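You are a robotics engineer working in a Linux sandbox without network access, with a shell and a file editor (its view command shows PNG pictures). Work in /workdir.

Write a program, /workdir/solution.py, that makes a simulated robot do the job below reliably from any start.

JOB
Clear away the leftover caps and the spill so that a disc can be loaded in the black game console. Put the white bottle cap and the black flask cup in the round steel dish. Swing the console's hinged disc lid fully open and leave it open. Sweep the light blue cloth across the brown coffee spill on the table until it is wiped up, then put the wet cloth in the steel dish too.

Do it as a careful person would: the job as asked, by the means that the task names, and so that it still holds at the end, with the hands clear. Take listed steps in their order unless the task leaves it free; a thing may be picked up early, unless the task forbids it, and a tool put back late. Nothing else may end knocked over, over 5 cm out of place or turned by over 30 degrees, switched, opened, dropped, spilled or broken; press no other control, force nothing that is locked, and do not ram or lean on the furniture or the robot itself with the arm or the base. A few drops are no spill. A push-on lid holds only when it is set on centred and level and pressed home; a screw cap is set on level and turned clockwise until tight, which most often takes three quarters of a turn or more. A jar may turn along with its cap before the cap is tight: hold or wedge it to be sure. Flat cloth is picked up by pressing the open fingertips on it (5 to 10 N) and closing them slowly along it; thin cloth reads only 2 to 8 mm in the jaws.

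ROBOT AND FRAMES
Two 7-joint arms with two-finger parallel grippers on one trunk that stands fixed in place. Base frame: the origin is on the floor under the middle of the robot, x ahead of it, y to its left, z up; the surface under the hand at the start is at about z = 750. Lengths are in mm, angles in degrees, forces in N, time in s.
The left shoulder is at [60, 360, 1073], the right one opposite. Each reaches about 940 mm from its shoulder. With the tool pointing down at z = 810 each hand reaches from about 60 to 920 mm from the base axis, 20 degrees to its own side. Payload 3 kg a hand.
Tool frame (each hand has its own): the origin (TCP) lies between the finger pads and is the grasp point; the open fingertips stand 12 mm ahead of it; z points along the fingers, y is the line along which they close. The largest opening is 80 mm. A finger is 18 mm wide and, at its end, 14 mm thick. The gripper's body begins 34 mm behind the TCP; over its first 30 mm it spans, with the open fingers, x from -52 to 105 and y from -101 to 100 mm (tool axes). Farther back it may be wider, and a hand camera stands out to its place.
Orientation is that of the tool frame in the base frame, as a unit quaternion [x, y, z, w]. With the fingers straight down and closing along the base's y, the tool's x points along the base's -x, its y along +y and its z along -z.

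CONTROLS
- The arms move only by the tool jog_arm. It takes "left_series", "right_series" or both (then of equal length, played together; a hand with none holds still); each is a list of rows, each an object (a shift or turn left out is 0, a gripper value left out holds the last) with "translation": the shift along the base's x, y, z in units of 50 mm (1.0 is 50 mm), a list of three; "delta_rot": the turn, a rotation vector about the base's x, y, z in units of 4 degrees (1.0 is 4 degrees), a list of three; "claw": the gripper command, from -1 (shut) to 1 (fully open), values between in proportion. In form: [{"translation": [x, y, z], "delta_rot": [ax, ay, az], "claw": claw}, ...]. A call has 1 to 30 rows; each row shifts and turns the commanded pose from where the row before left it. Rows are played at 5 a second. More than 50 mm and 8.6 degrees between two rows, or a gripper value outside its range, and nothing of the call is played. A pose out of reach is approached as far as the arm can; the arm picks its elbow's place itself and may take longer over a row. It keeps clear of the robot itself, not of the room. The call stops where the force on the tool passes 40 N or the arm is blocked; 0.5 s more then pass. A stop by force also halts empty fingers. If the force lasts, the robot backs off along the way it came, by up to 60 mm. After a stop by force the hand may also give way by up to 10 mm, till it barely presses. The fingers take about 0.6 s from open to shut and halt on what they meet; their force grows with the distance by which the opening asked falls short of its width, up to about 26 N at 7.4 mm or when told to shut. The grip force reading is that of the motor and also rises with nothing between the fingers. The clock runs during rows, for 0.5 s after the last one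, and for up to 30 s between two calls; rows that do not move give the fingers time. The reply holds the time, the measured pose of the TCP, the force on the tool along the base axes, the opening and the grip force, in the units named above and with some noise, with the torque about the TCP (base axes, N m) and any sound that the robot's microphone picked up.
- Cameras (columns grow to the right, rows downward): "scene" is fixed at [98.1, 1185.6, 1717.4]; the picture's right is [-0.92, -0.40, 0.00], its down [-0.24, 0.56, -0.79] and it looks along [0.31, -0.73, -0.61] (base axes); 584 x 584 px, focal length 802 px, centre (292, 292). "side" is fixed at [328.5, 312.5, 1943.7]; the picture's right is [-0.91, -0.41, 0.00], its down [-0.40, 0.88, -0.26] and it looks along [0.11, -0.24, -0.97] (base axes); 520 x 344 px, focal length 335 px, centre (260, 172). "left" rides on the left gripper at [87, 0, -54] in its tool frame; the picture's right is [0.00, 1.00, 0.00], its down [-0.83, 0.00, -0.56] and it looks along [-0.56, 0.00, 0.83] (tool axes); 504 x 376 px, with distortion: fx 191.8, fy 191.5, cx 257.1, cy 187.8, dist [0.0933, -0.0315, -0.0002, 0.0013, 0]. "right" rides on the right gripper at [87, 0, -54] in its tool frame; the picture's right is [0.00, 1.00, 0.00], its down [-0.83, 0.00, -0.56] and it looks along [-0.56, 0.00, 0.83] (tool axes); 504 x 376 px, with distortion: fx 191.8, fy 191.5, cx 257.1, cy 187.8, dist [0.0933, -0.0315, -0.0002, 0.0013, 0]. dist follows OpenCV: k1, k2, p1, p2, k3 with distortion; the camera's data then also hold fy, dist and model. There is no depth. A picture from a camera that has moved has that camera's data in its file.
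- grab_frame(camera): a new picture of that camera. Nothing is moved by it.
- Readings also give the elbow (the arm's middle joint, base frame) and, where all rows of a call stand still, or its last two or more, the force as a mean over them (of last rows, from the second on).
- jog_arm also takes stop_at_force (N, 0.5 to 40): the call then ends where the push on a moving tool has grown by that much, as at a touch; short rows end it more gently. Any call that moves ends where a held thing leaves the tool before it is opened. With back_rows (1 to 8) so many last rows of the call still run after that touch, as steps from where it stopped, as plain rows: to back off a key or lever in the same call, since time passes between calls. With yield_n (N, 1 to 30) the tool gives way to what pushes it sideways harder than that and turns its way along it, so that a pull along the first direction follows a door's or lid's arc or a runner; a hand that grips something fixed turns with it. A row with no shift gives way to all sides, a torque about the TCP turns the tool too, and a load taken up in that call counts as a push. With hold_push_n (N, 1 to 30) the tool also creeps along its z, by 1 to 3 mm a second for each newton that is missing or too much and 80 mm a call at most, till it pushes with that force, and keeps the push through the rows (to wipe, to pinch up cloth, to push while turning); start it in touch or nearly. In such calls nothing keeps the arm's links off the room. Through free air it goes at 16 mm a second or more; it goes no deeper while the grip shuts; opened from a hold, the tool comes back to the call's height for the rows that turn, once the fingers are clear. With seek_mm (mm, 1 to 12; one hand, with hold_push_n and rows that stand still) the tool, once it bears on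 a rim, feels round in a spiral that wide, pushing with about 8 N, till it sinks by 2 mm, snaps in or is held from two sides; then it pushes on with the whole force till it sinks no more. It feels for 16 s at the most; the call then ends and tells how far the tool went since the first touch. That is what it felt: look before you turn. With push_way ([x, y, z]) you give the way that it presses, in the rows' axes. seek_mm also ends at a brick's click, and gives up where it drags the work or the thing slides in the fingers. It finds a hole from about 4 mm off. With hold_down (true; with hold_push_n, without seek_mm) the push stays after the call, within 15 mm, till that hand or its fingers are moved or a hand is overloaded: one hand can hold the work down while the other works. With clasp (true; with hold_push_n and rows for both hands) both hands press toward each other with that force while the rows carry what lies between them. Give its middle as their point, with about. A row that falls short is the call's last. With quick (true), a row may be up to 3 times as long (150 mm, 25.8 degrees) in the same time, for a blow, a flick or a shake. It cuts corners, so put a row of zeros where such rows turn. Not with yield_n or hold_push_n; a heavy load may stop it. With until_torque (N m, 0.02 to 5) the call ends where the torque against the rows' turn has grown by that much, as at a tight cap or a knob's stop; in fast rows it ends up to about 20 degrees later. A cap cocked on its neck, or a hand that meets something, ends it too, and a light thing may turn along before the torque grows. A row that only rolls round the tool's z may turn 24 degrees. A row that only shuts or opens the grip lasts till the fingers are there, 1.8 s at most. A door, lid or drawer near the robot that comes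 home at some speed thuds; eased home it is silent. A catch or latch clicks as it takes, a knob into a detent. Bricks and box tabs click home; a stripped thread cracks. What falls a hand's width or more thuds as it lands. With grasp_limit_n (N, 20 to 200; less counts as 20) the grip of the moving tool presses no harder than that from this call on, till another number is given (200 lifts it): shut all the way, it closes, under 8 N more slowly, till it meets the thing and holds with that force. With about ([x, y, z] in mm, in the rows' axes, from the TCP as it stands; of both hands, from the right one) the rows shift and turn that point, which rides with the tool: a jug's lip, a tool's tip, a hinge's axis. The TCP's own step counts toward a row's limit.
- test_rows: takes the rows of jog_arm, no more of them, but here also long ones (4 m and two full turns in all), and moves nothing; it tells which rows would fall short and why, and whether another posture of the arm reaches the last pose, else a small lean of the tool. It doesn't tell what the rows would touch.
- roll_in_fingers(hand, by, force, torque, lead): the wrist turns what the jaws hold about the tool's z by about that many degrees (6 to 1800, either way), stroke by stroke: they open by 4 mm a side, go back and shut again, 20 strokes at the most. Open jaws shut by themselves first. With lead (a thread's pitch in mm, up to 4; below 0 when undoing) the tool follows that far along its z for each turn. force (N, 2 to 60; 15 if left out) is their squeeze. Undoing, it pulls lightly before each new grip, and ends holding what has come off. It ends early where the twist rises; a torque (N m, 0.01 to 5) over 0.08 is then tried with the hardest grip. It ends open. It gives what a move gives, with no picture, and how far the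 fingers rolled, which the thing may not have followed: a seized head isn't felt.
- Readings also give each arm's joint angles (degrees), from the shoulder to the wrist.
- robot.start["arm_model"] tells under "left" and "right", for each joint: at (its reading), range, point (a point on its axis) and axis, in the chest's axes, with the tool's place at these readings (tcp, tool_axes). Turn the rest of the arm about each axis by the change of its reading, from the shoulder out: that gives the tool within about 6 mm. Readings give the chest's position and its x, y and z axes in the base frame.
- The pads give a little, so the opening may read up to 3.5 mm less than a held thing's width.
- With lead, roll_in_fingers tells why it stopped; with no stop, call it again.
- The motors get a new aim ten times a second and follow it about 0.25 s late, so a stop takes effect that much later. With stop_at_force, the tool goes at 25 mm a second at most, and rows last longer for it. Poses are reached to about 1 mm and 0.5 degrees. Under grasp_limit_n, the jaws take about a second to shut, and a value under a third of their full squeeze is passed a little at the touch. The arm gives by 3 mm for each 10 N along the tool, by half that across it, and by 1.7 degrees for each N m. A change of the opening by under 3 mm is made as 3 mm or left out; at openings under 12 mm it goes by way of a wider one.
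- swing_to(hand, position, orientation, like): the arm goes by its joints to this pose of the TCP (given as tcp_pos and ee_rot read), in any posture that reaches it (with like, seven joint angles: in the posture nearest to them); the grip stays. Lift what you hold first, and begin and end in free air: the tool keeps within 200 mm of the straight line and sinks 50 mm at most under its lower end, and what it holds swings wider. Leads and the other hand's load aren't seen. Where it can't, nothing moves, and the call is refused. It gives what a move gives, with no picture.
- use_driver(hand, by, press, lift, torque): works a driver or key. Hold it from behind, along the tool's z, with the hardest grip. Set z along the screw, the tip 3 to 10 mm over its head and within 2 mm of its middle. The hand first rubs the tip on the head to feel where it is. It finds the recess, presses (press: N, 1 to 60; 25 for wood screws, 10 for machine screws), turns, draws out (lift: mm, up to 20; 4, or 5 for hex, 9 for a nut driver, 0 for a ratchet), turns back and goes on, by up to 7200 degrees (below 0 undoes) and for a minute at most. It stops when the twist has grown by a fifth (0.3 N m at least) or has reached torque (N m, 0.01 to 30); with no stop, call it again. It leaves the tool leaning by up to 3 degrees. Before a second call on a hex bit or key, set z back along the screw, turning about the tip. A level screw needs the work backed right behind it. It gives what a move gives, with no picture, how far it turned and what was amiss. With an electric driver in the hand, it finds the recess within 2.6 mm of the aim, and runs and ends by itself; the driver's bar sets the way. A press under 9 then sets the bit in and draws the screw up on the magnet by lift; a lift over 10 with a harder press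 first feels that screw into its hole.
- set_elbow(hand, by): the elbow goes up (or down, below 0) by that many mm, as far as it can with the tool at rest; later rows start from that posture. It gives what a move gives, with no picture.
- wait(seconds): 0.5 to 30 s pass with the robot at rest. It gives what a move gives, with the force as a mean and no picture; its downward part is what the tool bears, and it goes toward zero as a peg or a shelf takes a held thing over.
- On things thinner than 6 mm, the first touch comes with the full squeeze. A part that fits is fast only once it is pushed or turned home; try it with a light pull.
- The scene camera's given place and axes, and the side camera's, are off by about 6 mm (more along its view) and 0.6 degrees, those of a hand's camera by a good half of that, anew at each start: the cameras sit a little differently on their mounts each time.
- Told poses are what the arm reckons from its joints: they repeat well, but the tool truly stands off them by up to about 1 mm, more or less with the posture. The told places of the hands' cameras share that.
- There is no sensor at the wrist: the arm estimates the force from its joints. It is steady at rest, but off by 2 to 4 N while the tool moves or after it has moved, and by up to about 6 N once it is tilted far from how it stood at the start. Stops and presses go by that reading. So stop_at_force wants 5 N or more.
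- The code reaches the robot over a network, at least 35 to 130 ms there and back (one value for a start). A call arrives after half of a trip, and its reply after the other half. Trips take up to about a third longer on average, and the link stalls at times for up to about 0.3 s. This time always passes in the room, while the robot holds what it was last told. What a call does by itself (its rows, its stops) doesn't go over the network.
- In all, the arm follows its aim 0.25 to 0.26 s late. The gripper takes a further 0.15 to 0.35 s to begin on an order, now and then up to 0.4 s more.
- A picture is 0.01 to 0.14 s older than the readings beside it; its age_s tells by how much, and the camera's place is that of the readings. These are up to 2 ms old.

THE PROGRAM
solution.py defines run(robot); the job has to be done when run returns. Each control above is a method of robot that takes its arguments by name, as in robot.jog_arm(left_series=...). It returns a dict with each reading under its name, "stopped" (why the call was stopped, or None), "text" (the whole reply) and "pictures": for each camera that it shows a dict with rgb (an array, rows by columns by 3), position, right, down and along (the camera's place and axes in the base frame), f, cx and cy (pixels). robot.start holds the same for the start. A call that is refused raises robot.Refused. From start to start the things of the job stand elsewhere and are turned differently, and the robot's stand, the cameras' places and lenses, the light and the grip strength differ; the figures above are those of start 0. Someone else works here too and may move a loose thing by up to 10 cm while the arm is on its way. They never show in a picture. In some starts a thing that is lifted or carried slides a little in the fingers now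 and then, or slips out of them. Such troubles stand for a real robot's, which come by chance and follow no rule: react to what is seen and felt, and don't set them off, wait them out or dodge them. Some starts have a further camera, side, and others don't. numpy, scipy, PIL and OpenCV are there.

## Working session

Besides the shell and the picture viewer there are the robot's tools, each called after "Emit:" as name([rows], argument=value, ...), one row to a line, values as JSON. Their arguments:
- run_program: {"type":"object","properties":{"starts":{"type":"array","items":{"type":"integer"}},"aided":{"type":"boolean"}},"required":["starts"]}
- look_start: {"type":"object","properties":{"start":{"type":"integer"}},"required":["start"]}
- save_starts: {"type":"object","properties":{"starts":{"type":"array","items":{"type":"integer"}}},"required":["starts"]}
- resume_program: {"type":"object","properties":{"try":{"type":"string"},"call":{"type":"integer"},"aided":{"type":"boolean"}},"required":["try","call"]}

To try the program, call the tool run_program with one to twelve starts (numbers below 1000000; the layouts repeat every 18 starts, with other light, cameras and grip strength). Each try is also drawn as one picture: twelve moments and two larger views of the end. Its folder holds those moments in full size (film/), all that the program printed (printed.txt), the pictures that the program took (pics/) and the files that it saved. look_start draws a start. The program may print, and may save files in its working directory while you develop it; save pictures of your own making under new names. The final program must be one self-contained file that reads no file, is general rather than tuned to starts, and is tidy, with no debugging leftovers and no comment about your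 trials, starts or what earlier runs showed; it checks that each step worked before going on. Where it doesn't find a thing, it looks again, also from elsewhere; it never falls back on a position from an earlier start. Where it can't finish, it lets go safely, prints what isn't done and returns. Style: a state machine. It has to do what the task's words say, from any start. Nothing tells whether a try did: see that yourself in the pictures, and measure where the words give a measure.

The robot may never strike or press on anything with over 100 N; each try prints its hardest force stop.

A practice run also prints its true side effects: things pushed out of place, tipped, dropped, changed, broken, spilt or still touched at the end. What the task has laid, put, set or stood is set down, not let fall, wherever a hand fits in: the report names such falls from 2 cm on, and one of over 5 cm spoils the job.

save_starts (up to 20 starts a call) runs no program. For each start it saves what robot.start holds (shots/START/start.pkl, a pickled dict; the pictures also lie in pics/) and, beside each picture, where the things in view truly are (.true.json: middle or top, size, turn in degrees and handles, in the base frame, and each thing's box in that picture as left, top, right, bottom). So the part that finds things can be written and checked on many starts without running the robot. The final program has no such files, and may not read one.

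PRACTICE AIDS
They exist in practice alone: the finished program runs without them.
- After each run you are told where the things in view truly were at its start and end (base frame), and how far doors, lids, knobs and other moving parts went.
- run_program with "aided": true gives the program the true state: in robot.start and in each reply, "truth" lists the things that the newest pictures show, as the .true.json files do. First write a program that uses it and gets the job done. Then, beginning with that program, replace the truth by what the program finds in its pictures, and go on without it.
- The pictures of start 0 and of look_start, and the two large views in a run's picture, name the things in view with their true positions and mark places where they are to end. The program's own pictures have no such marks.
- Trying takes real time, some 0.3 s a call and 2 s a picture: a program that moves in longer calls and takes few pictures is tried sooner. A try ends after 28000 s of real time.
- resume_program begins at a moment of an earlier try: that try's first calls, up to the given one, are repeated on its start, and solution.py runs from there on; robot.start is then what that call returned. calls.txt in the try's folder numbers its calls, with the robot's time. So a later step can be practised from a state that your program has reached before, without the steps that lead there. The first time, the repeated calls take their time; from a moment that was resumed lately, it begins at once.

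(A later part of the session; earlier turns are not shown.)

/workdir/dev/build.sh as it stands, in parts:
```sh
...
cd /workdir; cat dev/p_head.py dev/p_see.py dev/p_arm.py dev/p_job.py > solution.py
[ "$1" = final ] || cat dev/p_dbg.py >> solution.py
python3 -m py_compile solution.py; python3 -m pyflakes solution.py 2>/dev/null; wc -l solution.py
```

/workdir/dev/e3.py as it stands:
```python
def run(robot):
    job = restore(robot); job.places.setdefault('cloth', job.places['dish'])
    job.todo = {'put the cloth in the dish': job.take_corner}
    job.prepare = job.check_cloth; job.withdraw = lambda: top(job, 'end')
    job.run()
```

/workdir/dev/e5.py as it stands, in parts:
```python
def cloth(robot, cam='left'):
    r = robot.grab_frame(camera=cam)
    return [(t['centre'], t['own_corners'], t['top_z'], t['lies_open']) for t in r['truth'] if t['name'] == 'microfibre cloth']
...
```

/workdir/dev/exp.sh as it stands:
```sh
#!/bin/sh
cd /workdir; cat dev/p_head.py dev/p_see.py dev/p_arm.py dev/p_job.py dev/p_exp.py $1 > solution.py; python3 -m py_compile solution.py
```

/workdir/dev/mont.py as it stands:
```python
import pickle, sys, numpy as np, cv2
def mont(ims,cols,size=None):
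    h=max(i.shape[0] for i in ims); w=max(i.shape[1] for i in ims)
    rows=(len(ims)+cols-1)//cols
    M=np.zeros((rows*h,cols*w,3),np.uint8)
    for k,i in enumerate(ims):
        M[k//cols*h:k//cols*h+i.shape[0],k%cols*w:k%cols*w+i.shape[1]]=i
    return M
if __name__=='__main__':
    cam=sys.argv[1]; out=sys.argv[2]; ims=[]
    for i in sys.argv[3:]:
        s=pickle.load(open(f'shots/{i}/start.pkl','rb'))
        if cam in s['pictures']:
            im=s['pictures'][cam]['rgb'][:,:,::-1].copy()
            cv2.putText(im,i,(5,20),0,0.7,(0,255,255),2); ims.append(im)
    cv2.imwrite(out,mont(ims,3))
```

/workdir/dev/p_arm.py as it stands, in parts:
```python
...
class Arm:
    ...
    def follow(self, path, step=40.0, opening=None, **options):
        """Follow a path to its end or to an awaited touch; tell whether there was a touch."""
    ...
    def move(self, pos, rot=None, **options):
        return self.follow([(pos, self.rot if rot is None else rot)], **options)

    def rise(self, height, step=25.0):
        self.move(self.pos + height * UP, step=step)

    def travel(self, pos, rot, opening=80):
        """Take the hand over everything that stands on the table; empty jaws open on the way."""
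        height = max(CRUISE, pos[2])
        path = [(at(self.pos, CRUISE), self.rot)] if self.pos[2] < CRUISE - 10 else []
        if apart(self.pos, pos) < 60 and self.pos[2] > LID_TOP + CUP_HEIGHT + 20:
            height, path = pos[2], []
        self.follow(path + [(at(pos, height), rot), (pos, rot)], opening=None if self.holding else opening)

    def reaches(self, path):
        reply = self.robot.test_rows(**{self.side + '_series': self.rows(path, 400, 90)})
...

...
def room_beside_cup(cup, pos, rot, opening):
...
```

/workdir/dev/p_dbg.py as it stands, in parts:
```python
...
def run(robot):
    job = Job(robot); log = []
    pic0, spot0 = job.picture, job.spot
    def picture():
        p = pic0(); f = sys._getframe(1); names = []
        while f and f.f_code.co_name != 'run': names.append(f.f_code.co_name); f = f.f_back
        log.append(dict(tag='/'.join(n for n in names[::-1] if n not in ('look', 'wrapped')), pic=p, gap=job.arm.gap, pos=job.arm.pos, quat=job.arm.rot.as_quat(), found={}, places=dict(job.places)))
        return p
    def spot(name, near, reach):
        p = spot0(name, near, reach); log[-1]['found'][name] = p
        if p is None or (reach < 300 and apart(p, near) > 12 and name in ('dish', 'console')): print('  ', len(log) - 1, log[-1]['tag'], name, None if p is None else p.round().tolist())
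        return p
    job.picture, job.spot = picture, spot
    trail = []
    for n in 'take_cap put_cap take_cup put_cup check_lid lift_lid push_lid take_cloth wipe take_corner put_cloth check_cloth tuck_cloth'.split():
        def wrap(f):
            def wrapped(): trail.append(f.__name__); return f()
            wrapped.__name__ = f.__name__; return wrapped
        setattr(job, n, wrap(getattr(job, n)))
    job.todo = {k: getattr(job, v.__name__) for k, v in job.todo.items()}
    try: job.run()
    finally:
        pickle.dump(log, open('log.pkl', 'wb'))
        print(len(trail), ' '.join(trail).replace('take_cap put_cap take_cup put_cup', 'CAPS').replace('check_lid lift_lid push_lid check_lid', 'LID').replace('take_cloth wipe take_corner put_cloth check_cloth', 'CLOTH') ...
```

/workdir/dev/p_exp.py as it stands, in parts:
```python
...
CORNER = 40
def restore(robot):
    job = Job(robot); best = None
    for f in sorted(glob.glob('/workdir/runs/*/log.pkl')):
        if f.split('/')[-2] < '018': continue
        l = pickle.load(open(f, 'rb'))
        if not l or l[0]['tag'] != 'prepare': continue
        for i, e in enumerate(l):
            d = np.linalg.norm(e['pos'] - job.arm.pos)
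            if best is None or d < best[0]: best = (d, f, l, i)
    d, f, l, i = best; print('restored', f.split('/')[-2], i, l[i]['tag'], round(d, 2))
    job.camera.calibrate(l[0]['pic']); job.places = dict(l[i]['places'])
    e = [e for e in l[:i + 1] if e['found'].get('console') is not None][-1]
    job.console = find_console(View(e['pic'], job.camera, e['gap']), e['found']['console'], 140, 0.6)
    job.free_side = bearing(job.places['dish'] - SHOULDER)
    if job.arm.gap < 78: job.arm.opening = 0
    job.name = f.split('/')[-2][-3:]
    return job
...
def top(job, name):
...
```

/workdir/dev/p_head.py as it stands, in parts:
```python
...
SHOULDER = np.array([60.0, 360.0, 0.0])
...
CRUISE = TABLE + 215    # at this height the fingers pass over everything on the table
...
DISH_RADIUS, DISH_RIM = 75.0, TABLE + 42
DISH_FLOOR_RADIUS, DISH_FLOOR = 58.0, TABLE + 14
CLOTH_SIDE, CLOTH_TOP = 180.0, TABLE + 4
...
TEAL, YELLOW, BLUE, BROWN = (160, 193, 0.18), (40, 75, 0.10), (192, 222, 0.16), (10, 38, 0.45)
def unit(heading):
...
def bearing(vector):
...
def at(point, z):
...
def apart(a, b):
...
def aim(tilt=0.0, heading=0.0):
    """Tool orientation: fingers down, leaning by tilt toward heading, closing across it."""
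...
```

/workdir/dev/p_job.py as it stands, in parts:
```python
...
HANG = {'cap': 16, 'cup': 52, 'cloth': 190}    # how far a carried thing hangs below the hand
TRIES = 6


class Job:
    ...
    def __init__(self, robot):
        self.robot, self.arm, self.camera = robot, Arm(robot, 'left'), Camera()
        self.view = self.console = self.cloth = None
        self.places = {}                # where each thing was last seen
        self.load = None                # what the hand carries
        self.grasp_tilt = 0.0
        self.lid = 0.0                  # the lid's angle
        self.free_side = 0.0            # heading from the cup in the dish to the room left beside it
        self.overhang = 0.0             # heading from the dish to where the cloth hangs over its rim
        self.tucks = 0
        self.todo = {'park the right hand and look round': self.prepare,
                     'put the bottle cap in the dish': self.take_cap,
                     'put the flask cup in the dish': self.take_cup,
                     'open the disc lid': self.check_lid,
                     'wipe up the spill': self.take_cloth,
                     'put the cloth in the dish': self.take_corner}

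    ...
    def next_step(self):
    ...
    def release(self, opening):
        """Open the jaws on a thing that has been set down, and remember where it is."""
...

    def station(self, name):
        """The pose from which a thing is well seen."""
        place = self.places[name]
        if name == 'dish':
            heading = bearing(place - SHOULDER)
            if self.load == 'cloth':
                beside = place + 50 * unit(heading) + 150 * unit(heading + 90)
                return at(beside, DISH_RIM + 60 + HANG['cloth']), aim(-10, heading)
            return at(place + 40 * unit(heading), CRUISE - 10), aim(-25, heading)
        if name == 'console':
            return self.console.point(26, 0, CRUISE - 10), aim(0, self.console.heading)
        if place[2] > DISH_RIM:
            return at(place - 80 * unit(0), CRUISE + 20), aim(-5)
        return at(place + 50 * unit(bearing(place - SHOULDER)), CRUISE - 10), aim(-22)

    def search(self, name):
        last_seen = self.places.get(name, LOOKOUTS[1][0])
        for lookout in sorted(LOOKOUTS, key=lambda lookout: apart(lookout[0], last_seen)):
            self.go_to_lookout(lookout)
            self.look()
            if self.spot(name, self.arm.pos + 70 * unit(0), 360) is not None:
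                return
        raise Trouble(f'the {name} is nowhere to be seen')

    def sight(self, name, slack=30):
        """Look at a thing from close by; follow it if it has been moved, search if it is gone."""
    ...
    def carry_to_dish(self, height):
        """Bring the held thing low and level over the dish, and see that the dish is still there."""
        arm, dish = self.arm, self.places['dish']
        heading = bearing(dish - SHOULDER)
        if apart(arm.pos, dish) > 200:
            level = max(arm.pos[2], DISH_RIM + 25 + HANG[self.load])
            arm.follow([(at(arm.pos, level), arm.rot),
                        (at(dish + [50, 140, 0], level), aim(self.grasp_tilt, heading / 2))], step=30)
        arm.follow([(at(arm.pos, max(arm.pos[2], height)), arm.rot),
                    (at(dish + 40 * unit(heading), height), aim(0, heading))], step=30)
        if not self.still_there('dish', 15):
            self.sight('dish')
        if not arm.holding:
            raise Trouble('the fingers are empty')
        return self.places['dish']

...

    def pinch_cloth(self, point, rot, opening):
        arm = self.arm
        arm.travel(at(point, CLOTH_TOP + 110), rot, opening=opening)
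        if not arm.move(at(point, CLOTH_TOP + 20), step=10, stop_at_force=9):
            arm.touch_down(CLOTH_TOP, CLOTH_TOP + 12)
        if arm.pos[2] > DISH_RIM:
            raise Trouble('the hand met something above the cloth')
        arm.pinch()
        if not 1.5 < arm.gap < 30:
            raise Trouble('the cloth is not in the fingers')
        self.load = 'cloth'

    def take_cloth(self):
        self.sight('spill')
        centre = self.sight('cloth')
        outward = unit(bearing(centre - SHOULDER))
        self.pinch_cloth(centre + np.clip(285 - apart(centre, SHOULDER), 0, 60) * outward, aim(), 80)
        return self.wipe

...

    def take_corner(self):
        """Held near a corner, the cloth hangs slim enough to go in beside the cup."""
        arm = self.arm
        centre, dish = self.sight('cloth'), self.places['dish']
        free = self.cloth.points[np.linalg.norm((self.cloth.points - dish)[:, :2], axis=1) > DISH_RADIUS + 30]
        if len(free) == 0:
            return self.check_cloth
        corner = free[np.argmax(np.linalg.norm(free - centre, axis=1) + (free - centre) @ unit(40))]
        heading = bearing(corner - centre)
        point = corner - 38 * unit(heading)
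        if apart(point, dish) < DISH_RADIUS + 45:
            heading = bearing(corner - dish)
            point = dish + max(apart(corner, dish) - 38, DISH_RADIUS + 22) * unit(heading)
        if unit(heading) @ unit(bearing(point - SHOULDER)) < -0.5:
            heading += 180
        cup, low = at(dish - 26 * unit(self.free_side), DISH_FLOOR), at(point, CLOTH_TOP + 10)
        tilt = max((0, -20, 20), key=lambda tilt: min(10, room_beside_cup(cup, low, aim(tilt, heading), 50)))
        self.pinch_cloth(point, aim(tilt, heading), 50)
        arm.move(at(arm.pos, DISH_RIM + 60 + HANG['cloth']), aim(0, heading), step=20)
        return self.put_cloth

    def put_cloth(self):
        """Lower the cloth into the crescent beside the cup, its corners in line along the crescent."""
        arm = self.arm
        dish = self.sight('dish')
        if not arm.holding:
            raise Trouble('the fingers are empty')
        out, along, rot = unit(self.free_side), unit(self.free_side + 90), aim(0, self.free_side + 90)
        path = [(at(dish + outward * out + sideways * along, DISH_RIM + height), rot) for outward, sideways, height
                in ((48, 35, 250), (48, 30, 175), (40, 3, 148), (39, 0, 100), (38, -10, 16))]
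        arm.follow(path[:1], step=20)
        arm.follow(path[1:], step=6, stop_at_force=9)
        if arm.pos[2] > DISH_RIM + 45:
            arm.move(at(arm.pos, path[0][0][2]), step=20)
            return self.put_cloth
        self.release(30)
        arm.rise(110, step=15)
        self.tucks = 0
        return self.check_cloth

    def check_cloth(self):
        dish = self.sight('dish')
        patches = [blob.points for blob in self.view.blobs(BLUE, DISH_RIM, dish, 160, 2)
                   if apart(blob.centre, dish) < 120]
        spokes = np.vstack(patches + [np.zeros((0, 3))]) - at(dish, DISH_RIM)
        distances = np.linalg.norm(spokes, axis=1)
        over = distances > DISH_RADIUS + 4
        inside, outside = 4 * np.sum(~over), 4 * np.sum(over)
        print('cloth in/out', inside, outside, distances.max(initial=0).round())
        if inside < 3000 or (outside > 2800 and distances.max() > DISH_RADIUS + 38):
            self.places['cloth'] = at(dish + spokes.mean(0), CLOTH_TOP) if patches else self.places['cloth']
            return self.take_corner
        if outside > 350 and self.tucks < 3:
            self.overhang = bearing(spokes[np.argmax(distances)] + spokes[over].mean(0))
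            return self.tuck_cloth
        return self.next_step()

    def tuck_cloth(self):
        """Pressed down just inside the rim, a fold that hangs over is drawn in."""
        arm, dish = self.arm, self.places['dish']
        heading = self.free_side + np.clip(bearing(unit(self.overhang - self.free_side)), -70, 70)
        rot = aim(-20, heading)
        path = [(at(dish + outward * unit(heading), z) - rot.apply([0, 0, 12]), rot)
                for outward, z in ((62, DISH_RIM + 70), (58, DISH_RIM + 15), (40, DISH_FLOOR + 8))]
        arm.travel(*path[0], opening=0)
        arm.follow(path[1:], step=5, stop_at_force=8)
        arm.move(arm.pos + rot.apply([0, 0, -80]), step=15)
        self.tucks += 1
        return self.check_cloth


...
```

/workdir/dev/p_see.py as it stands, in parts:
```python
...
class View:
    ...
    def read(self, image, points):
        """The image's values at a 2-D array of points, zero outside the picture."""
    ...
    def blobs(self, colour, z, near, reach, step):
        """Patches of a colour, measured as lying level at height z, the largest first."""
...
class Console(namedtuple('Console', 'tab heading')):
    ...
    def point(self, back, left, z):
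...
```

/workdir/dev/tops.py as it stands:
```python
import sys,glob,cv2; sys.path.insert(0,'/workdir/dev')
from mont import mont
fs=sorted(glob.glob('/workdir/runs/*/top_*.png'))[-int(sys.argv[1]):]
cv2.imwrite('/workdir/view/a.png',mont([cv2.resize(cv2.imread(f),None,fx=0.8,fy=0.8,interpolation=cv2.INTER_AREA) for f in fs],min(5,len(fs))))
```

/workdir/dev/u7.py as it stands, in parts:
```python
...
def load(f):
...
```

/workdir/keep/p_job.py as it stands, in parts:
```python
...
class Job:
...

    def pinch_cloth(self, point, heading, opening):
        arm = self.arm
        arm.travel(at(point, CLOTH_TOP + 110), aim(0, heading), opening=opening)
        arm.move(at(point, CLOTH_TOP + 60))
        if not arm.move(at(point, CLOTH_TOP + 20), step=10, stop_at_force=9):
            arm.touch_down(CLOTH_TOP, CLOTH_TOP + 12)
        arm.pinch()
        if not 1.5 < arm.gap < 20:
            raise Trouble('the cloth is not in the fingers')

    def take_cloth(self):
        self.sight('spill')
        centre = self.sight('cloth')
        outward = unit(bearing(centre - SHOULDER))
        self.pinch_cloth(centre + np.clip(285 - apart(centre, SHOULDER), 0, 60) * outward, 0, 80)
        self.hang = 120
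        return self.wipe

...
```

Emit:
resume_program(try="023_start105", call=98)

```text
start 105: the program ran to its end; ended at 308 s after 46 calls; force stops 0; side effects: none; picture: runs/033_start105/film.png
truly, at the start (base frame, mm): bottle cap middle [800.0, 220.0, 819.0], turned -90.0 degrees; steel parts dish middle [377.0, 82.0, 771.0], turned -101.0 degrees; flask cup middle [870.0, 270.0, 844.0], turned -90.0 degrees; disc lid middle [846.0, 253.0, 809.0], turned to -0.0 degrees (shut 0.0, open 100.0); microfibre cloth middle [400.0, 478.0, 753.0], its own corners [[304.0, 561.0, 754.0], [316.0, 383.0, 753.0], [495.0, 395.0, 755.0], [484.0, 574.0, 753.0]], 100% lying open; right thumb stick middle [607.0, 691.0, 791.0], turned to 0.0 degrees (shut 0.0, open 20.0); number four button middle [582.0, 707.0, 779.0], slid to -0.0 (shut 0.0, open 2.0); right stick dome middle [607.0, 691.0, 778.0], turned to 0.0 degrees (shut 0.0, open 20.0); number three button middle [582.0, 726.0, 779.0], slid to -0.0 (shut 0.0, open 2.0); number two button middle [582.0, 745.0, 779.0], slid to -0.0 (shut 0.0, open 2.0); link button middle [606.0, 735.0, 779.0], slid to -0.0 (shut 0.0, open 2.0); console video plug middle [615.0, 297.0, 755.0], turned -140.0 degrees; alcohol bottle middle [555.0, -211.0, 846.0], turned 0.0 degrees; video lead middle [712.0, 452.0, 754.0]; game controller middle [580.0, 735.0, 764.0], turned -90.0 degrees; number one button middle [582.0, 764.0, 779.0], slid to -0.0 (shut 0.0, open 2.0)
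truly, at the end (base frame, mm): bottle cap middle [419.0, 101.0, 773.0], turned -76.0 degrees; steel parts dish middle [375.0, 84.0, 771.0], turned -102.0 degrees; flask cup middle [358.0, 104.0, 797.0], turned -127.0 degrees; disc lid middle [940.0, 253.0, 890.0], turned to 100.0 degrees (shut 0.0, open 100.0); microfibre cloth middle [392.0, 56.0, 790.0], its own corners [[414.0, 68.0, 767.0], [417.0, 44.0, 768.0], [436.0, 17.0, 804.0], [439.0, 81.0, 785.0]], 22% lying open; torch button middle [545.0, 170.0, 770.0], slid to -0.0 (shut 0.0, open 2.0); hook pick middle [595.0, -5.0, 758.0], turned 1.0 degrees; cotton bud middle [570.0, 42.0, 752.0], turned 17.0 degrees; pocket torch middle [545.0, 185.0, 760.0], turned -90.0 degrees; wooden toothpick middle [565.0, -52.0, 751.0], turned 13.0 degrees; small glass dish middle [625.0, -95.0, 767.0], turned -90.0 degrees; alcohol bottle middle [555.0, -211.0, 846.0], turned 0.0 degrees; console power plug middle [707.0, 102.0, 779.0], turned -90.0 degrees; console video plug middle [615.0, 297.0, 755.0], turned -140.0 degrees; flowered mug middle [609.0, -570.0, 802.0], turned -131.0 degrees; console power cord middle [742.0, 46.0, 763.0]
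truly, parts that move: disc lid turns from 0 (shut) to 100 (open) degrees: -0 at the start, -0 to 100 on the way, 100 at the end; right thumb stick turns from 0 (shut) to 20 (open) degrees: 0 at the start, 0 to 0 on the way, 0 at the end; number four button slides from 0 (shut) to 2 (open) mm: -0 at the start, -0 to -0 on the way, -0 at the end; right stick dome turns from 0 (shut) to 20 (open) degrees: 0 at the start, 0 to 0 on the way, 0 at the end; number three button slides from 0 (shut) to 2 (open) mm: -0 at the start, -0 to -0 on the way, -0 at the end; number two button slides from 0 (shut) to 2 (open) mm: -0 at the start, -0 to -0 on the way, -0 at the end; link button slides from 0 (shut) to 2 (open) mm: -0 at the start, -0 to -0 on the way, -0 at the end; number one button slides from 0 (shut) to 2 (open) mm: -0 at the start, -0 to -0 on the way, -0 at the end
restored 019_start105 6 put_cap/sight 1.5
cloth in/out 8520 3536 121.0
take_corner: the cloth is not in the fingers
cloth in/out 6160 1216 107.0
cloth in/out 6000 1644 112.0
cloth in/out 5984 1268 107.0
cloth in/out 6020 1200 106.0
105 end in 5980 out 1240 max 104
All done.
```

Emit:
resume_program(try="027_start102", call=98)

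```text
start 102: the program ran to its end; ended at 350 s after 53 calls; force stops 0; side effects: none; picture: runs/034_start102/film.png
truly, at the start (base frame, mm): bottle cap middle [750.0, 170.0, 819.0], turned -90.0 degrees; steel parts dish middle [305.0, -27.0, 771.0], turned -156.0 degrees; flask cup middle [820.0, 220.0, 844.0], turned -90.0 degrees; disc lid middle [796.0, 203.0, 809.0], turned to -0.0 degrees (shut 0.0, open 100.0); microfibre cloth middle [350.0, 428.0, 753.0], its own corners [[254.0, 511.0, 754.0], [266.0, 333.0, 753.0], [445.0, 345.0, 755.0], [434.0, 524.0, 753.0]], 100% lying open; hook pick middle [545.0, -55.0, 758.0], turned 1.0 degrees; cotton bud middle [520.0, -8.0, 752.0], turned 17.0 degrees; torch button middle [495.0, 120.0, 770.0], slid to -0.0 (shut 0.0, open 2.0); wooden toothpick middle [515.0, -102.0, 751.0], turned 13.0 degrees; pocket torch middle [495.0, 135.0, 760.0], turned -90.0 degrees; console power plug middle [657.0, 52.0, 779.0], turned -90.0 degrees; small glass dish middle [575.0, -145.0, 767.0], turned -90.0 degrees; console power button middle [722.0, 66.0, 807.0], slid to -0.0 (shut 0.0, open 2.0); console power cord middle [692.0, -4.0, 763.0]; alcohol bottle middle [589.0, -279.0, 846.0], turned 42.0 degrees; console video plug middle [565.0, 247.0, 755.0], turned -140.0 degrees
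truly, at the end (base frame, mm): bottle cap middle [352.0, -20.0, 773.0], turned -99.0 degrees; steel parts dish middle [306.0, -27.0, 771.0], turned -154.0 degrees; flask cup middle [291.0, -7.0, 797.0], turned -142.0 degrees; disc lid middle [890.0, 203.0, 890.0], turned to 100.0 degrees (shut 0.0, open 100.0); microfibre cloth middle [354.0, -57.0, 790.0], its own corners [[349.0, 20.0, 791.0], [315.0, -37.0, 829.0], [339.0, -74.0, 771.0], [414.0, -75.0, 753.0]], 39% lying open; hook pick middle [545.0, -55.0, 758.0], turned 1.0 degrees; cotton bud middle [520.0, -8.0, 752.0], turned 17.0 degrees; torch button middle [495.0, 120.0, 770.0], slid to -0.0 (shut 0.0, open 2.0); pocket torch middle [495.0, 135.0, 760.0], turned -90.0 degrees; small glass dish middle [575.0, -145.0, 767.0], turned -90.0 degrees; flowered mug middle [559.0, -620.0, 802.0], turned -131.0 degrees; alcohol bottle middle [589.0, -279.0, 846.0], turned 42.0 degrees; console power plug middle [657.0, 52.0, 779.0], turned -90.0 degrees; console power cord middle [692.0, -4.0, 763.0]; console video plug middle [565.0, 247.0, 755.0], turned -140.0 degrees; console power button middle [722.0, 66.0, 807.0], slid to -0.0 (shut 0.0, open 2.0)
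truly, parts that move: disc lid turns from 0 (shut) to 100 (open) degrees: -0 at the start, -0 to 100 on the way, 100 at the end; torch button slides from 0 (shut) to 2 (open) mm: -0 at the start, -0 to -0 on the way, -0 at the end; console power button slides from 0 (shut) to 2 (open) mm: -0 at the start, -0 to -0 on the way, -0 at the end; power strip switch turns from -12 (shut) to 12 (open) degrees: 12 at the start, 12 to 12 on the way, 12 at the end
restored 019_start102 6 put_cap/sight 2.44
cloth in/out 7516 4224 117.0
take_corner: the cloth is not in the fingers
take_corner: the cloth is not in the fingers
take_corner: the cloth is not in the fingers
take_corner: the cloth is not in the fingers
take_corner: the cloth is not in the fingers
take_corner: the cloth is not in the fingers
102 end in 7392 out 4052 max 114
Not done: put the cloth in the dish
```

```bash
cd /workdir; python3 dev/tops.py 2
```

```text
(no output)
```

View /workdir/view/a.png

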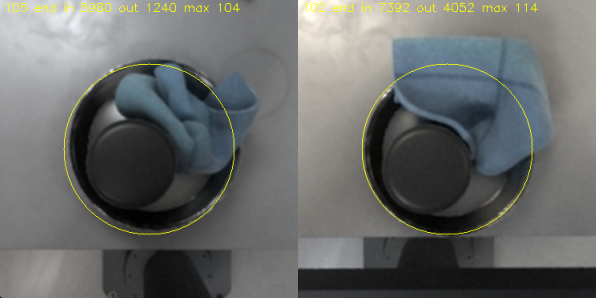

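```bash
cd /workdir; python3 - <<'E'
s=open('dev/p_job.py').read()
def rep(a,b,n=1):
    global s
    assert s.count(a)==n,(a,s.count(a)); s=s.replace(a,b)
a=s.index("    def take_corner"); b=s.index("    def put_cloth")
s=s[:a]+'''    def take_corner(self):
        """Held near a corner, the cloth hangs slim enough to go in beside the cup."""
        centre, dish = self.sight('cloth'), self.places['dish']
        if apart(centre, dish) < DISH_RADIUS + 50:
            return self.check_cloth
        clear = np.linalg.norm((self.cloth.points - dish)[:, :2], axis=1) >= apart(centre, dish) - 1
        spokes = self.cloth.points[clear | (apart(centre, dish) > 250)] - centre
        corner = spokes[np.argmax(np.linalg.norm(spokes, axis=1) + spokes @ unit(40))]
        heading = bearing(corner)
        return self.lift_cloth(centre + corner - 38 * unit(heading), heading, 50)

    def take_flap(self):
        """Take a cloth that lies half out of the dish by the part that hangs over."""
        return self.lift_cloth(self.places['dish'] + (DISH_RADIUS + 18) * unit(self.overhang), self.overhang, 80)

    def lift_cloth(self, point, heading, opening):
        if unit(heading) @ unit(bearing(point - SHOULDER)) < -0.5:
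            heading += 180
        cup, low = at(self.places['dish'] - 26 * unit(self.free_side), DISH_FLOOR), at(point, CLOTH_TOP + 10)
        tilt = max((0, -20, 20), key=lambda tilt: min(10, room_beside_cup(cup, low, aim(tilt, heading), opening)))
        self.pinch_cloth(point, aim(tilt, heading), opening)
        self.arm.move(at(self.arm.pos, DISH_RIM + 60 + HANG['cloth']), aim(0, heading), step=20)
        return self.put_cloth

'''+s[b:]
a=s.index("    def check_cloth"); b=s.index("    def tuck_cloth")
s=s[:a]+'''    def check_cloth(self):
        dish = self.sight('dish')
        patches = [blob.points for blob in self.view.blobs(BLUE, DISH_RIM, dish, 200, 2)
                   if apart(blob.centre, dish) < DISH_RADIUS + 70]
        if sum(map(len, patches)) < 500:
            return self.take_corner
        spokes = np.vstack(patches) - at(dish, DISH_RIM)
        distances = np.linalg.norm(spokes, axis=1)
        over = distances > DISH_RADIUS + 4
        print('cloth in/out', 4 * np.sum(~over), 4 * np.sum(over), distances.max().round())
        if over.mean() < 0.05:
            return self.next_step()
        self.overhang = bearing(spokes[np.argmax(distances)] + 2 * spokes[over].mean(0))
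        if over.mean() < 0.4 and self.tucks < 2:
            return self.tuck_cloth
        return self.take_flap if over.mean() > 0.25 else self.next_step()

'''+s[b:]
rep("TRIES = 6\n","TRIES = 8\n")
open('dev/p_job.py','w').write(s)
s=open('dev/p_dbg.py').read()
s=s.replace("check_cloth tuck_cloth'.split","check_cloth tuck_cloth take_flap'.split")
open('dev/p_dbg.py','w').write(s)
E
dev/exp.sh dev/e3.py
```

```text
(no output)
```

Emit:
resume_program(try="027_start102", call=98)

```text
start 102: the program ran to its end; ended at 234 s after 29 calls; force stops 0; side effects: none; picture: runs/035_start102/film.png
truly, at the start (base frame, mm): bottle cap middle [750.0, 170.0, 819.0], turned -90.0 degrees; steel parts dish middle [305.0, -27.0, 771.0], turned -156.0 degrees; flask cup middle [820.0, 220.0, 844.0], turned -90.0 degrees; disc lid middle [796.0, 203.0, 809.0], turned to -0.0 degrees (shut 0.0, open 100.0); microfibre cloth middle [350.0, 428.0, 753.0], its own corners [[254.0, 511.0, 754.0], [266.0, 333.0, 753.0], [445.0, 345.0, 755.0], [434.0, 524.0, 753.0]], 100% lying open; hook pick middle [545.0, -55.0, 758.0], turned 1.0 degrees; cotton bud middle [520.0, -8.0, 752.0], turned 17.0 degrees; torch button middle [495.0, 120.0, 770.0], slid to -0.0 (shut 0.0, open 2.0); wooden toothpick middle [515.0, -102.0, 751.0], turned 13.0 degrees; pocket torch middle [495.0, 135.0, 760.0], turned -90.0 degrees; console power plug middle [657.0, 52.0, 779.0], turned -90.0 degrees; small glass dish middle [575.0, -145.0, 767.0], turned -90.0 degrees; console power button middle [722.0, 66.0, 807.0], slid to -0.0 (shut 0.0, open 2.0); console power cord middle [692.0, -4.0, 763.0]; alcohol bottle middle [589.0, -279.0, 846.0], turned 42.0 degrees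; console video plug middle [565.0, 247.0, 755.0], turned -140.0 degrees
truly, at the end (base frame, mm): bottle cap middle [347.0, -22.0, 773.0], turned -98.0 degrees; steel parts dish middle [306.0, -27.0, 771.0], turned -154.0 degrees; flask cup middle [291.0, -7.0, 797.0], turned -142.0 degrees; disc lid middle [890.0, 203.0, 890.0], turned to 100.0 degrees (shut 0.0, open 100.0); microfibre cloth middle [353.0, -58.0, 794.0], its own corners [[350.0, 17.0, 790.0], [300.0, -49.0, 827.0], [337.0, -72.0, 774.0], [418.0, -78.0, 753.0]], 38% lying open; hook pick middle [545.0, -55.0, 758.0], turned 1.0 degrees; cotton bud middle [520.0, -8.0, 752.0], turned 17.0 degrees; torch button middle [495.0, 120.0, 770.0], slid to -0.0 (shut 0.0, open 2.0); small glass dish middle [575.0, -145.0, 767.0], turned -90.0 degrees; pocket torch middle [495.0, 135.0, 760.0], turned -90.0 degrees; flowered mug middle [559.0, -620.0, 802.0], turned -131.0 degrees; alcohol bottle middle [589.0, -279.0, 846.0], turned 42.0 degrees; console power plug middle [657.0, 52.0, 779.0], turned -90.0 degrees; console power cord middle [692.0, -4.0, 763.0]; console power button middle [722.0, 66.0, 807.0], slid to -0.0 (shut 0.0, open 2.0); console video plug middle [565.0, 247.0, 755.0], turned -140.0 degrees
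truly, parts that move: disc lid turns from 0 (shut) to 100 (open) degrees: -0 at the start, -0 to 100 on the way, 100 at the end; torch button slides from 0 (shut) to 2 (open) mm: -0 at the start, -0 to -0 on the way, -0 at the end; console power button slides from 0 (shut) to 2 (open) mm: -0 at the start, -0 to -0 on the way, -0 at the end; right thumb stick turns from 0 (shut) to 20 (open) degrees: 0 at the start, 0 to 0 on the way, 0 at the end; number four button slides from 0 (shut) to 2 (open) mm: -0 at the start, -0 to -0 on the way, -0 at the end; right stick dome turns from 0 (shut) to 20 (open) degrees: -0 at the start, -0 to -0 on the way, -0 at the end; number three button slides from 0 (shut) to 2 (open) mm: -0 at the start, -0 to -0 on the way, -0 at the end; number two button slides from 0 (shut) to 2 (open) mm: -0 at the start, -0 to -0 on the way, -0 at the end
restored 019_start109 16 put_cup/sight 2.67
cloth in/out 8604 7868 189.0
take_flap: stopped in row 10 (left hand): the arm was blocked; the commanded pose is now the measured one
take_corner: the left hand did not get to [729.0, 31.0, 955.0]
take_corner: the left hand did not get to [729.0, 31.0, 955.0]
take_corner: the left hand did not get to [729.0, 31.0, 955.0]
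take_corner: the left hand did not get to [729.0, 31.0, 955.0]
take_corner: the left hand did not get to [729.0, 31.0, 955.0]
take_corner: the left hand did not get to [729.0, 31.0, 955.0]
take_corner: the left hand did not get to [729.0, 31.0, 955.0]
take_corner: the left hand did not get to [729.0, 31.0, 955.0]
109 end in 9032 out 16732 max 210
Not done: put the cloth in the dish
```

```bash
cd /workdir; python3 dev/tops.py 1
```

```text
(no output)
```

View /workdir/view/a.png

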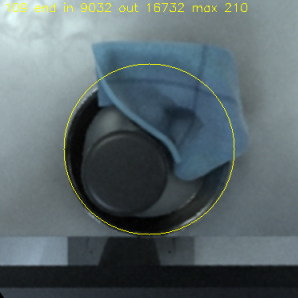

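```bash
cd /workdir; sed -i "s/^def restore(robot):/def restore(robot, only=''):/; s/if f.split('\/')\[-2\] < '018': continue/if f.split('\/')[-2] < '018' or only not in f: continue/" dev/p_exp.py; ls shots | head -3; python3 - <<'E'
import pickle,glob
s=pickle.load(open(sorted(glob.glob('/workdir/shots/*/start.pkl'))[0],'rb'))
m=s['arm_model']['left']
print([ (j['range']) for j in (m['joints'] if 'joints' in m else m)])
E
sed -n '99,112p' runs/035_start102/calls.txt | cut -c1-200; ls runs/035_start102/ runs/035_start102/film
```

```text
0
1
10
99 192.1 s jog_arm
100 192.3 s grab_frame
101 195.5 s jog_arm
102 202.2 s jog_arm
103 203.0 s jog_arm
104 209.4 s jog_arm
105 212.6 s jog_arm
106 212.7 s grab_frame
107 214.3 s jog_arm
108 214.4 s grab_frame
109 218.3 s jog_arm
110 219.1 s jog_arm
111 219.8 s jog_arm
112 220.7 s jog_arm
runs/035_start102/:
calls.txt
film
film.png
pics
printed.txt
solution.py
top_end.png

runs/035_start102/film:
00_191s.png
01_191s.png
02_202s.png
03_202s.png
04_202s.png
05_214s.png
06_214s.png
07_226s.png
08_226s.png
09_226s.png
10_234s.png
11_234s.pngTraceback (most recent call last):
  File "<stdin>", line 4, in <module>
TypeError: string indices must be integers, not 'str'
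```

View /workdir/runs/035_start102/film.png

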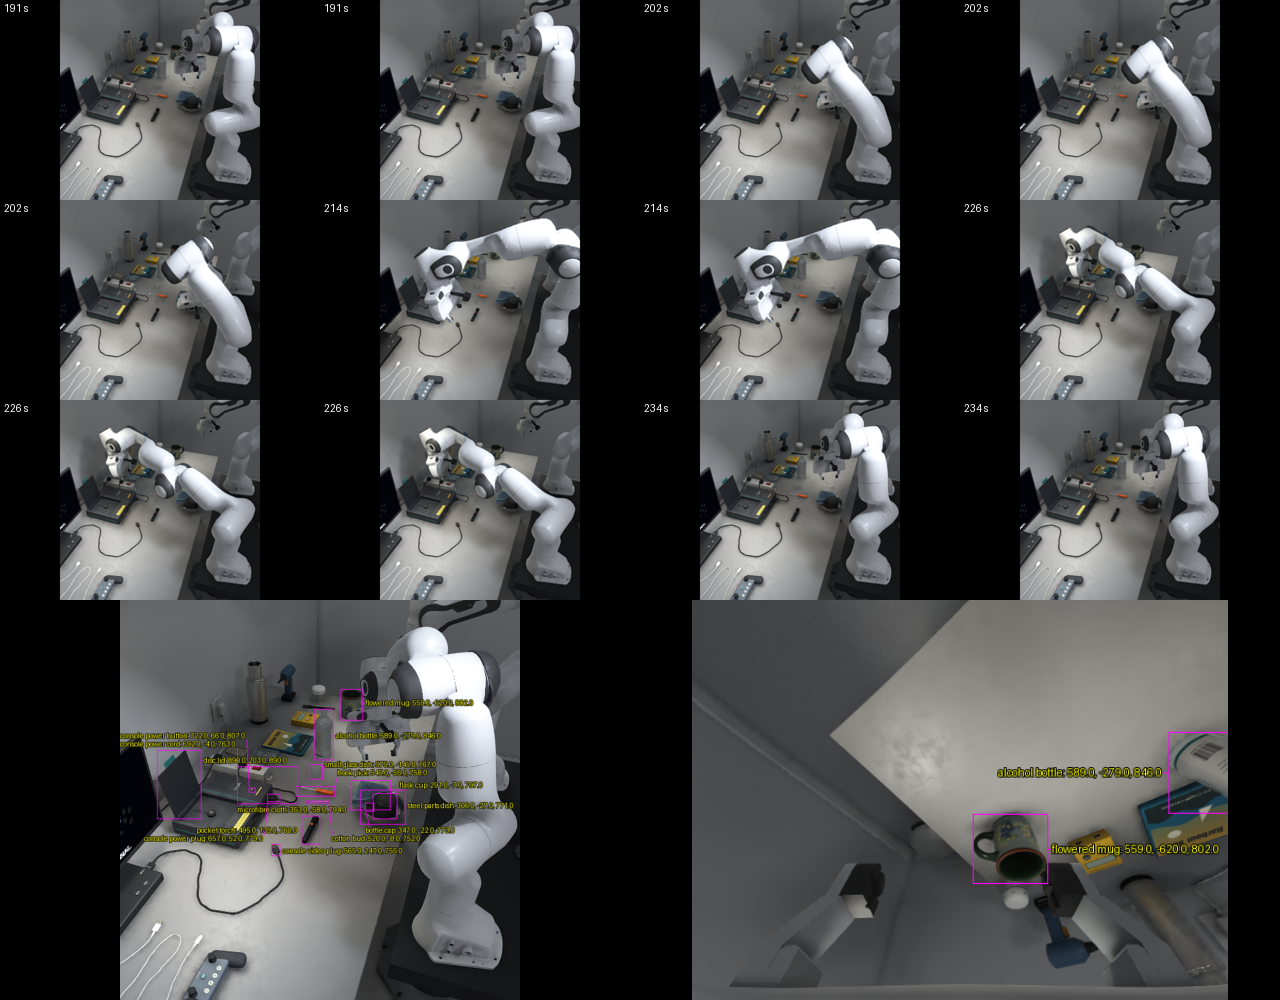

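```bash
cd /workdir; python3 - <<'E'
s=open('dev/p_job.py').read()
a=s.index("    def station"); b=s.index("    def search")
s=s[:a]+'''    def station(self, name):
        """The pose from which a thing is well seen: from above, or aslant where it is far off."""
        place = self.places[name]
        if name == 'console':
            return self.console.point(26, 0, CRUISE - 10), aim(0, self.console.heading)
        if place[2] > DISH_RIM:
            return at(place - 80 * unit(0), CRUISE + 20), aim(-5)
        heading, far = bearing(place - SHOULDER), np.clip((apart(place, SHOULDER) - 640) / 120, 0, 1)
        if self.load == 'cloth':
            beside = place + (30 - 70 * far) * unit(heading) + 150 * unit(heading + 90)
            return at(beside, DISH_RIM + 60 + HANG['cloth']), aim(-6 + 12 * far, heading)
        above = at(place + (45 - 80 * far) * unit(heading), CRUISE - 10)
        return above, aim(-24 * (1 - far), heading if name == 'dish' else 0)

'''+s[b:]
open('dev/p_job.py','w').write(s)
E
cat > dev/e4.py <<'E'
def reach_table(job):
    arm = job.arm
    for d in ((300, 84), (300, -217), (390, -217), (390, -260), (400, -310), (480, -250), (290, 180), (480, 90)):
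        dish = np.array([*d, 0.]); h = bearing(dish - SHOULDER); job.places['dish'] = dish; P = {}
        job.load = None; P['look'] = job.station('dish'); job.load = 'cloth'; P['lookC'] = job.station('dish'); job.load = None
        P['over'] = at(dish + 40 * unit(h), DISH_RIM + 85), aim(0, h)
        P['cap'] = at(dish + 42 * unit(h + 62), 783), aim(0, h + 62)
        P['top'] = at(dish + 48 * unit(h) + 35 * unit(h + 90), DISH_RIM + 250), aim(0, h + 90)
        P['low'] = at(dish + 38 * unit(h), DISH_RIM + 16), aim(0, h + 90)
        for w in (-70, 0, 70): P['tuck%d' % w] = at(dish + 66 * unit(h + w), DISH_RIM + 81), aim(-20, h + w)
        print(d, round(apart(dish, SHOULDER)), [k for k, p in P.items() if not arm.reaches([p])])
def run(robot):
    job = restore(robot, '102'); places = dict(job.places); reach_table(job); job.places = places
    job.todo = {'put the cloth in the dish': job.take_corner}
    job.prepare = job.check_cloth; job.withdraw = lambda: top(job, 'end')
    job.run()
E
dev/exp.sh dev/e4.py
```

```text
(no output)
```

Emit:
resume_program(try="027_start102", call=98)

```text
start 102: the program ran to its end; ended at 470 s after 174 calls; force stops 0; side effects: none; picture: runs/036_start102/film.png
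truly, at the start (base frame, mm): bottle cap middle [750.0, 170.0, 819.0], turned -90.0 degrees; steel parts dish middle [305.0, -27.0, 771.0], turned -156.0 degrees; flask cup middle [820.0, 220.0, 844.0], turned -90.0 degrees; disc lid middle [796.0, 203.0, 809.0], turned to -0.0 degrees (shut 0.0, open 100.0); microfibre cloth middle [350.0, 428.0, 753.0], its own corners [[254.0, 511.0, 754.0], [266.0, 333.0, 753.0], [445.0, 345.0, 755.0], [434.0, 524.0, 753.0]], 100% lying open; hook pick middle [545.0, -55.0, 758.0], turned 1.0 degrees; cotton bud middle [520.0, -8.0, 752.0], turned 17.0 degrees; torch button middle [495.0, 120.0, 770.0], slid to -0.0 (shut 0.0, open 2.0); wooden toothpick middle [515.0, -102.0, 751.0], turned 13.0 degrees; pocket torch middle [495.0, 135.0, 760.0], turned -90.0 degrees; console power plug middle [657.0, 52.0, 779.0], turned -90.0 degrees; small glass dish middle [575.0, -145.0, 767.0], turned -90.0 degrees; console power button middle [722.0, 66.0, 807.0], slid to -0.0 (shut 0.0, open 2.0); console power cord middle [692.0, -4.0, 763.0]; alcohol bottle middle [589.0, -279.0, 846.0], turned 42.0 degrees; console video plug middle [565.0, 247.0, 755.0], turned -140.0 degrees
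truly, at the end (base frame, mm): bottle cap middle [328.0, 24.0, 773.0], turned -99.0 degrees; steel parts dish middle [297.0, -10.0, 771.0], turned -149.0 degrees; flask cup middle [278.0, 8.0, 797.0], turned -149.0 degrees; disc lid middle [890.0, 203.0, 890.0], turned to 100.0 degrees (shut 0.0, open 100.0); microfibre cloth middle [302.0, -57.0, 799.0], its own corners [[241.0, -89.0, 763.0], [255.0, -52.0, 767.0], [324.0, -50.0, 766.0], [302.0, -25.0, 778.0]], 28% lying open; hook pick middle [545.0, -55.0, 758.0], turned 1.0 degrees; cotton bud middle [520.0, -8.0, 752.0], turned 17.0 degrees; torch button middle [495.0, 120.0, 770.0], slid to -0.0 (shut 0.0, open 2.0); pocket torch middle [495.0, 135.0, 760.0], turned -90.0 degrees; small glass dish middle [575.0, -145.0, 767.0], turned -90.0 degrees; flowered mug middle [559.0, -620.0, 802.0], turned -131.0 degrees; alcohol bottle middle [589.0, -279.0, 846.0], turned 42.0 degrees; console power plug middle [657.0, 52.0, 779.0], turned -90.0 degrees; console power cord middle [692.0, -4.0, 763.0]; console video plug middle [565.0, 247.0, 755.0], turned -140.0 degrees; console power button middle [722.0, 66.0, 807.0], slid to -0.0 (shut 0.0, open 2.0)
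truly, parts that move: disc lid turns from 0 (shut) to 100 (open) degrees: -0 at the start, -0 to 100 on the way, 100 at the end; torch button slides from 0 (shut) to 2 (open) mm: -0 at the start, -0 to -0 on the way, -0 at the end; console power button slides from 0 (shut) to 2 (open) mm: -0 at the start, -0 to -0 on the way, -0 at the end
restored 019_start102 6 put_cap/sight 2.72
(300, 84) 366 []
(300, -217) 625 []
(390, -217) 665 []
(390, -260) 702 ['tuck0']
(400, -310) 751 ['top', 'tuck0']
(480, -250) 741 ['tuck0']
(290, 180) 292 []
(480, 90) 499 []
cloth in/out 7432 4160 117.0
cloth in/out 7904 3268 107.0
cloth in/out 8044 2960 105.0
cloth in/out 4820 4192 115.0
cloth in/out 5980 4376 144.0
cloth in/out 6184 10956 231.0
cloth in/out 4660 15140 209.0
cloth in/out 4968 3552 116.0
102 end in 6308 out 2108 max 123
Not done: put the cloth in the dish
```

```bash
cd /workdir; python3 dev/tops.py 1
```

```text
(no output)
```

View /workdir/view/a.png

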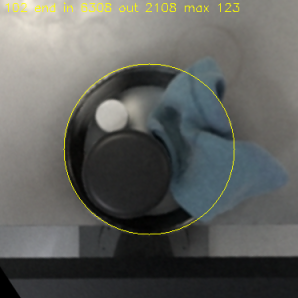

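```bash
cd /workdir; python3 - <<'E'
s=open('dev/p_job.py').read()
def rep(a,b,n=1):
    global s
    assert s.count(a)==n,(a,s.count(a)); s=s.replace(a,b)
a=s.index("    def take_corner"); b=s.index("    def put_cloth")
s=s[:a]+'''    def take_corner(self):
        """Held near a corner, the cloth hangs slim enough to go in beside the cup."""
        centre, dish = self.sight('cloth'), self.places['dish']
        spokes = self.cloth.points - centre
        from_dish = np.linalg.norm((self.cloth.points - dish)[:, :2], axis=1)
        merit = np.linalg.norm(spokes, axis=1) + spokes @ unit(40) + 3 * np.minimum(from_dish, DISH_RADIUS + 85)
        corner = spokes[np.argmax(merit)]
        heading = self.pinch_cloth(centre + corner - 38 * unit(bearing(corner)), bearing(corner), 50)
        self.arm.move(at(self.arm.pos, DISH_RIM + 60 + HANG['cloth']), aim(0, heading), step=20)
        return self.put_cloth

'''+s[b:]
rep('''    def pinch_cloth(self, point, rot, opening):
        arm = self.arm
        arm.travel(at(point, CLOTH_TOP + 110), rot, opening=opening)
''','''    def pinch_cloth(self, point, heading, opening):
        """Pinch up the cloth at a point on the table; return the heading that the hand took."""
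        arm = self.arm
        if unit(heading) @ unit(bearing(point - SHOULDER)) < -0.5:
            heading += 180
        cup, low = at(self.places['dish'] - 26 * unit(self.free_side), DISH_FLOOR), at(point, CLOTH_TOP + 10)
        tilt = max((0, -20, 20), key=lambda tilt: min(12, room_beside_cup(cup, low, aim(tilt, heading), opening)))
        arm.travel(at(point, CLOTH_TOP + 110), aim(tilt, heading), opening=opening)
''')
rep('''        self.load = 'cloth'

''','''        self.load = 'cloth'
        return heading

''')
rep("* outward, aim(), 80)","* outward, 0, 80)")
rep("'put the cloth in the dish': self.take_corner}","'put the cloth in the dish': self.check_cloth}")
a=s.index("        if over.mean() < 0.05:"); b=s.index("    def tuck_cloth")
s=s[:a]+'''        if over.mean() > 0.6:
            self.places['cloth'] = at(dish + spokes.mean(0), CLOTH_TOP)
            return self.take_corner
        if over.mean() < (0.05 if self.tucks < 2 else 0.25):
            return self.next_step()
        self.overhang = bearing(spokes[np.argmax(distances)] + 2 * spokes[over].mean(0))
        return self.tuck_cloth if over.mean() < 0.3 and self.tucks < 2 else self.fold_cloth

    def fold_cloth(self):
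        """Take a flap that lies out of the dish, lift it over the rim and lay it inside."""
        arm, dish, out = self.arm, self.places['dish'], unit(self.overhang)
        heading = self.pinch_cloth(dish + (DISH_RADIUS + 18) * out, self.overhang, 80)
        rot = aim(-20 * np.sign(unit(heading) @ out), heading)
        arm.follow([(at(arm.pos, DISH_RIM + 30), rot), (at(dish + 70 * out, DISH_RIM + 75), rot),
                    (at(dish + 30 * out, DISH_RIM + 75), rot)], step=10)
        arm.move(at(dish + 40 * out, DISH_RIM + 2), step=6, stop_at_force=9)
        self.release(30)
        arm.rise(90, step=15)
        self.tucks = 0
        return self.check_cloth

'''+s[b:]
rep('''        self.tucks += 1
''','')
rep('''        arm, dish = self.arm, self.places['dish']
        heading = self.free_side + np.clip''','''        arm, dish = self.arm, self.places['dish']
        self.tucks += 1
        heading = self.free_side + np.clip''')
open('dev/p_job.py','w').write(s)
s=open('dev/p_dbg.py').read()
s=s.replace("take_flap","fold_cloth").replace("take_cloth wipe take_corner","take_cloth wipe check_cloth take_corner")
open('dev/p_dbg.py','w').write(s)
E
cat > dev/e3.py <<'E'
def run(robot):
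    job = restore(robot, '105' if robot.start['left_tcp_pos'][1] > 0 else '102')
    job.todo = {'put the cloth in the dish': job.check_cloth}
    job.prepare = job.check_cloth; job.withdraw = lambda: top(job, 'end')
    job.run()
E
dev/exp.sh dev/e3.py
```

```text
(no output)
```

Emit:
resume_program(try="027_start102", call=98)

```text
start 102: the program ran to its end; ended at 252 s after 27 calls; force stops 0; side effects: none; picture: runs/037_start102/film.png
truly, at the start (base frame, mm): bottle cap middle [750.0, 170.0, 819.0], turned -90.0 degrees; steel parts dish middle [305.0, -27.0, 771.0], turned -156.0 degrees; flask cup middle [820.0, 220.0, 844.0], turned -90.0 degrees; disc lid middle [796.0, 203.0, 809.0], turned to -0.0 degrees (shut 0.0, open 100.0); microfibre cloth middle [350.0, 428.0, 753.0], its own corners [[254.0, 511.0, 754.0], [266.0, 333.0, 753.0], [445.0, 345.0, 755.0], [434.0, 524.0, 753.0]], 100% lying open; hook pick middle [545.0, -55.0, 758.0], turned 1.0 degrees; cotton bud middle [520.0, -8.0, 752.0], turned 17.0 degrees; torch button middle [495.0, 120.0, 770.0], slid to -0.0 (shut 0.0, open 2.0); wooden toothpick middle [515.0, -102.0, 751.0], turned 13.0 degrees; pocket torch middle [495.0, 135.0, 760.0], turned -90.0 degrees; console power plug middle [657.0, 52.0, 779.0], turned -90.0 degrees; small glass dish middle [575.0, -145.0, 767.0], turned -90.0 degrees; console power button middle [722.0, 66.0, 807.0], slid to -0.0 (shut 0.0, open 2.0); console power cord middle [692.0, -4.0, 763.0]; alcohol bottle middle [589.0, -279.0, 846.0], turned 42.0 degrees; console video plug middle [565.0, 247.0, 755.0], turned -140.0 degrees
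truly, at the end (base frame, mm): steel parts dish middle [307.0, -27.0, 771.0], turned -153.0 degrees; flask cup middle [290.0, -9.0, 797.0], turned -142.0 degrees; disc lid middle [890.0, 203.0, 890.0], turned to 100.0 degrees (shut 0.0, open 100.0); microfibre cloth middle [332.0, -46.0, 793.0], its own corners [[349.0, 19.0, 785.0], [354.0, -3.0, 777.0], [325.0, -69.0, 768.0], [349.0, -31.0, 791.0]], 25% lying open; hook pick middle [545.0, -55.0, 758.0], turned 1.0 degrees; cotton bud middle [520.0, -8.0, 752.0], turned 17.0 degrees; torch button middle [495.0, 120.0, 770.0], slid to -0.0 (shut 0.0, open 2.0); small glass dish middle [575.0, -145.0, 767.0], turned -90.0 degrees; pocket torch middle [495.0, 135.0, 760.0], turned -90.0 degrees; flowered mug middle [559.0, -620.0, 802.0], turned -131.0 degrees; alcohol bottle middle [589.0, -279.0, 846.0], turned 42.0 degrees; console power plug middle [657.0, 52.0, 779.0], turned -90.0 degrees; console power cord middle [692.0, -4.0, 763.0]; console video plug middle [565.0, 247.0, 755.0], turned -140.0 degrees; console power button middle [722.0, 66.0, 807.0], slid to -0.0 (shut 0.0, open 2.0)
truly, parts that move: disc lid turns from 0 (shut) to 100 (open) degrees: -0 at the start, -0 to 100 on the way, 100 at the end; torch button slides from 0 (shut) to 2 (open) mm: -0 at the start, -0 to -0 on the way, -0 at the end; console power button slides from 0 (shut) to 2 (open) mm: -0 at the start, -0 to -0 on the way, -0 at the end
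restored 019_start102 6 put_cap/sight 2.72
cloth in/out 7408 4176 117.0
cloth in/out 7956 932 96.0
cloth in/out 7912 648 96.0
cloth in/out 7716 400 91.0
102 end in 7636 out 460 max 90
All done.
```

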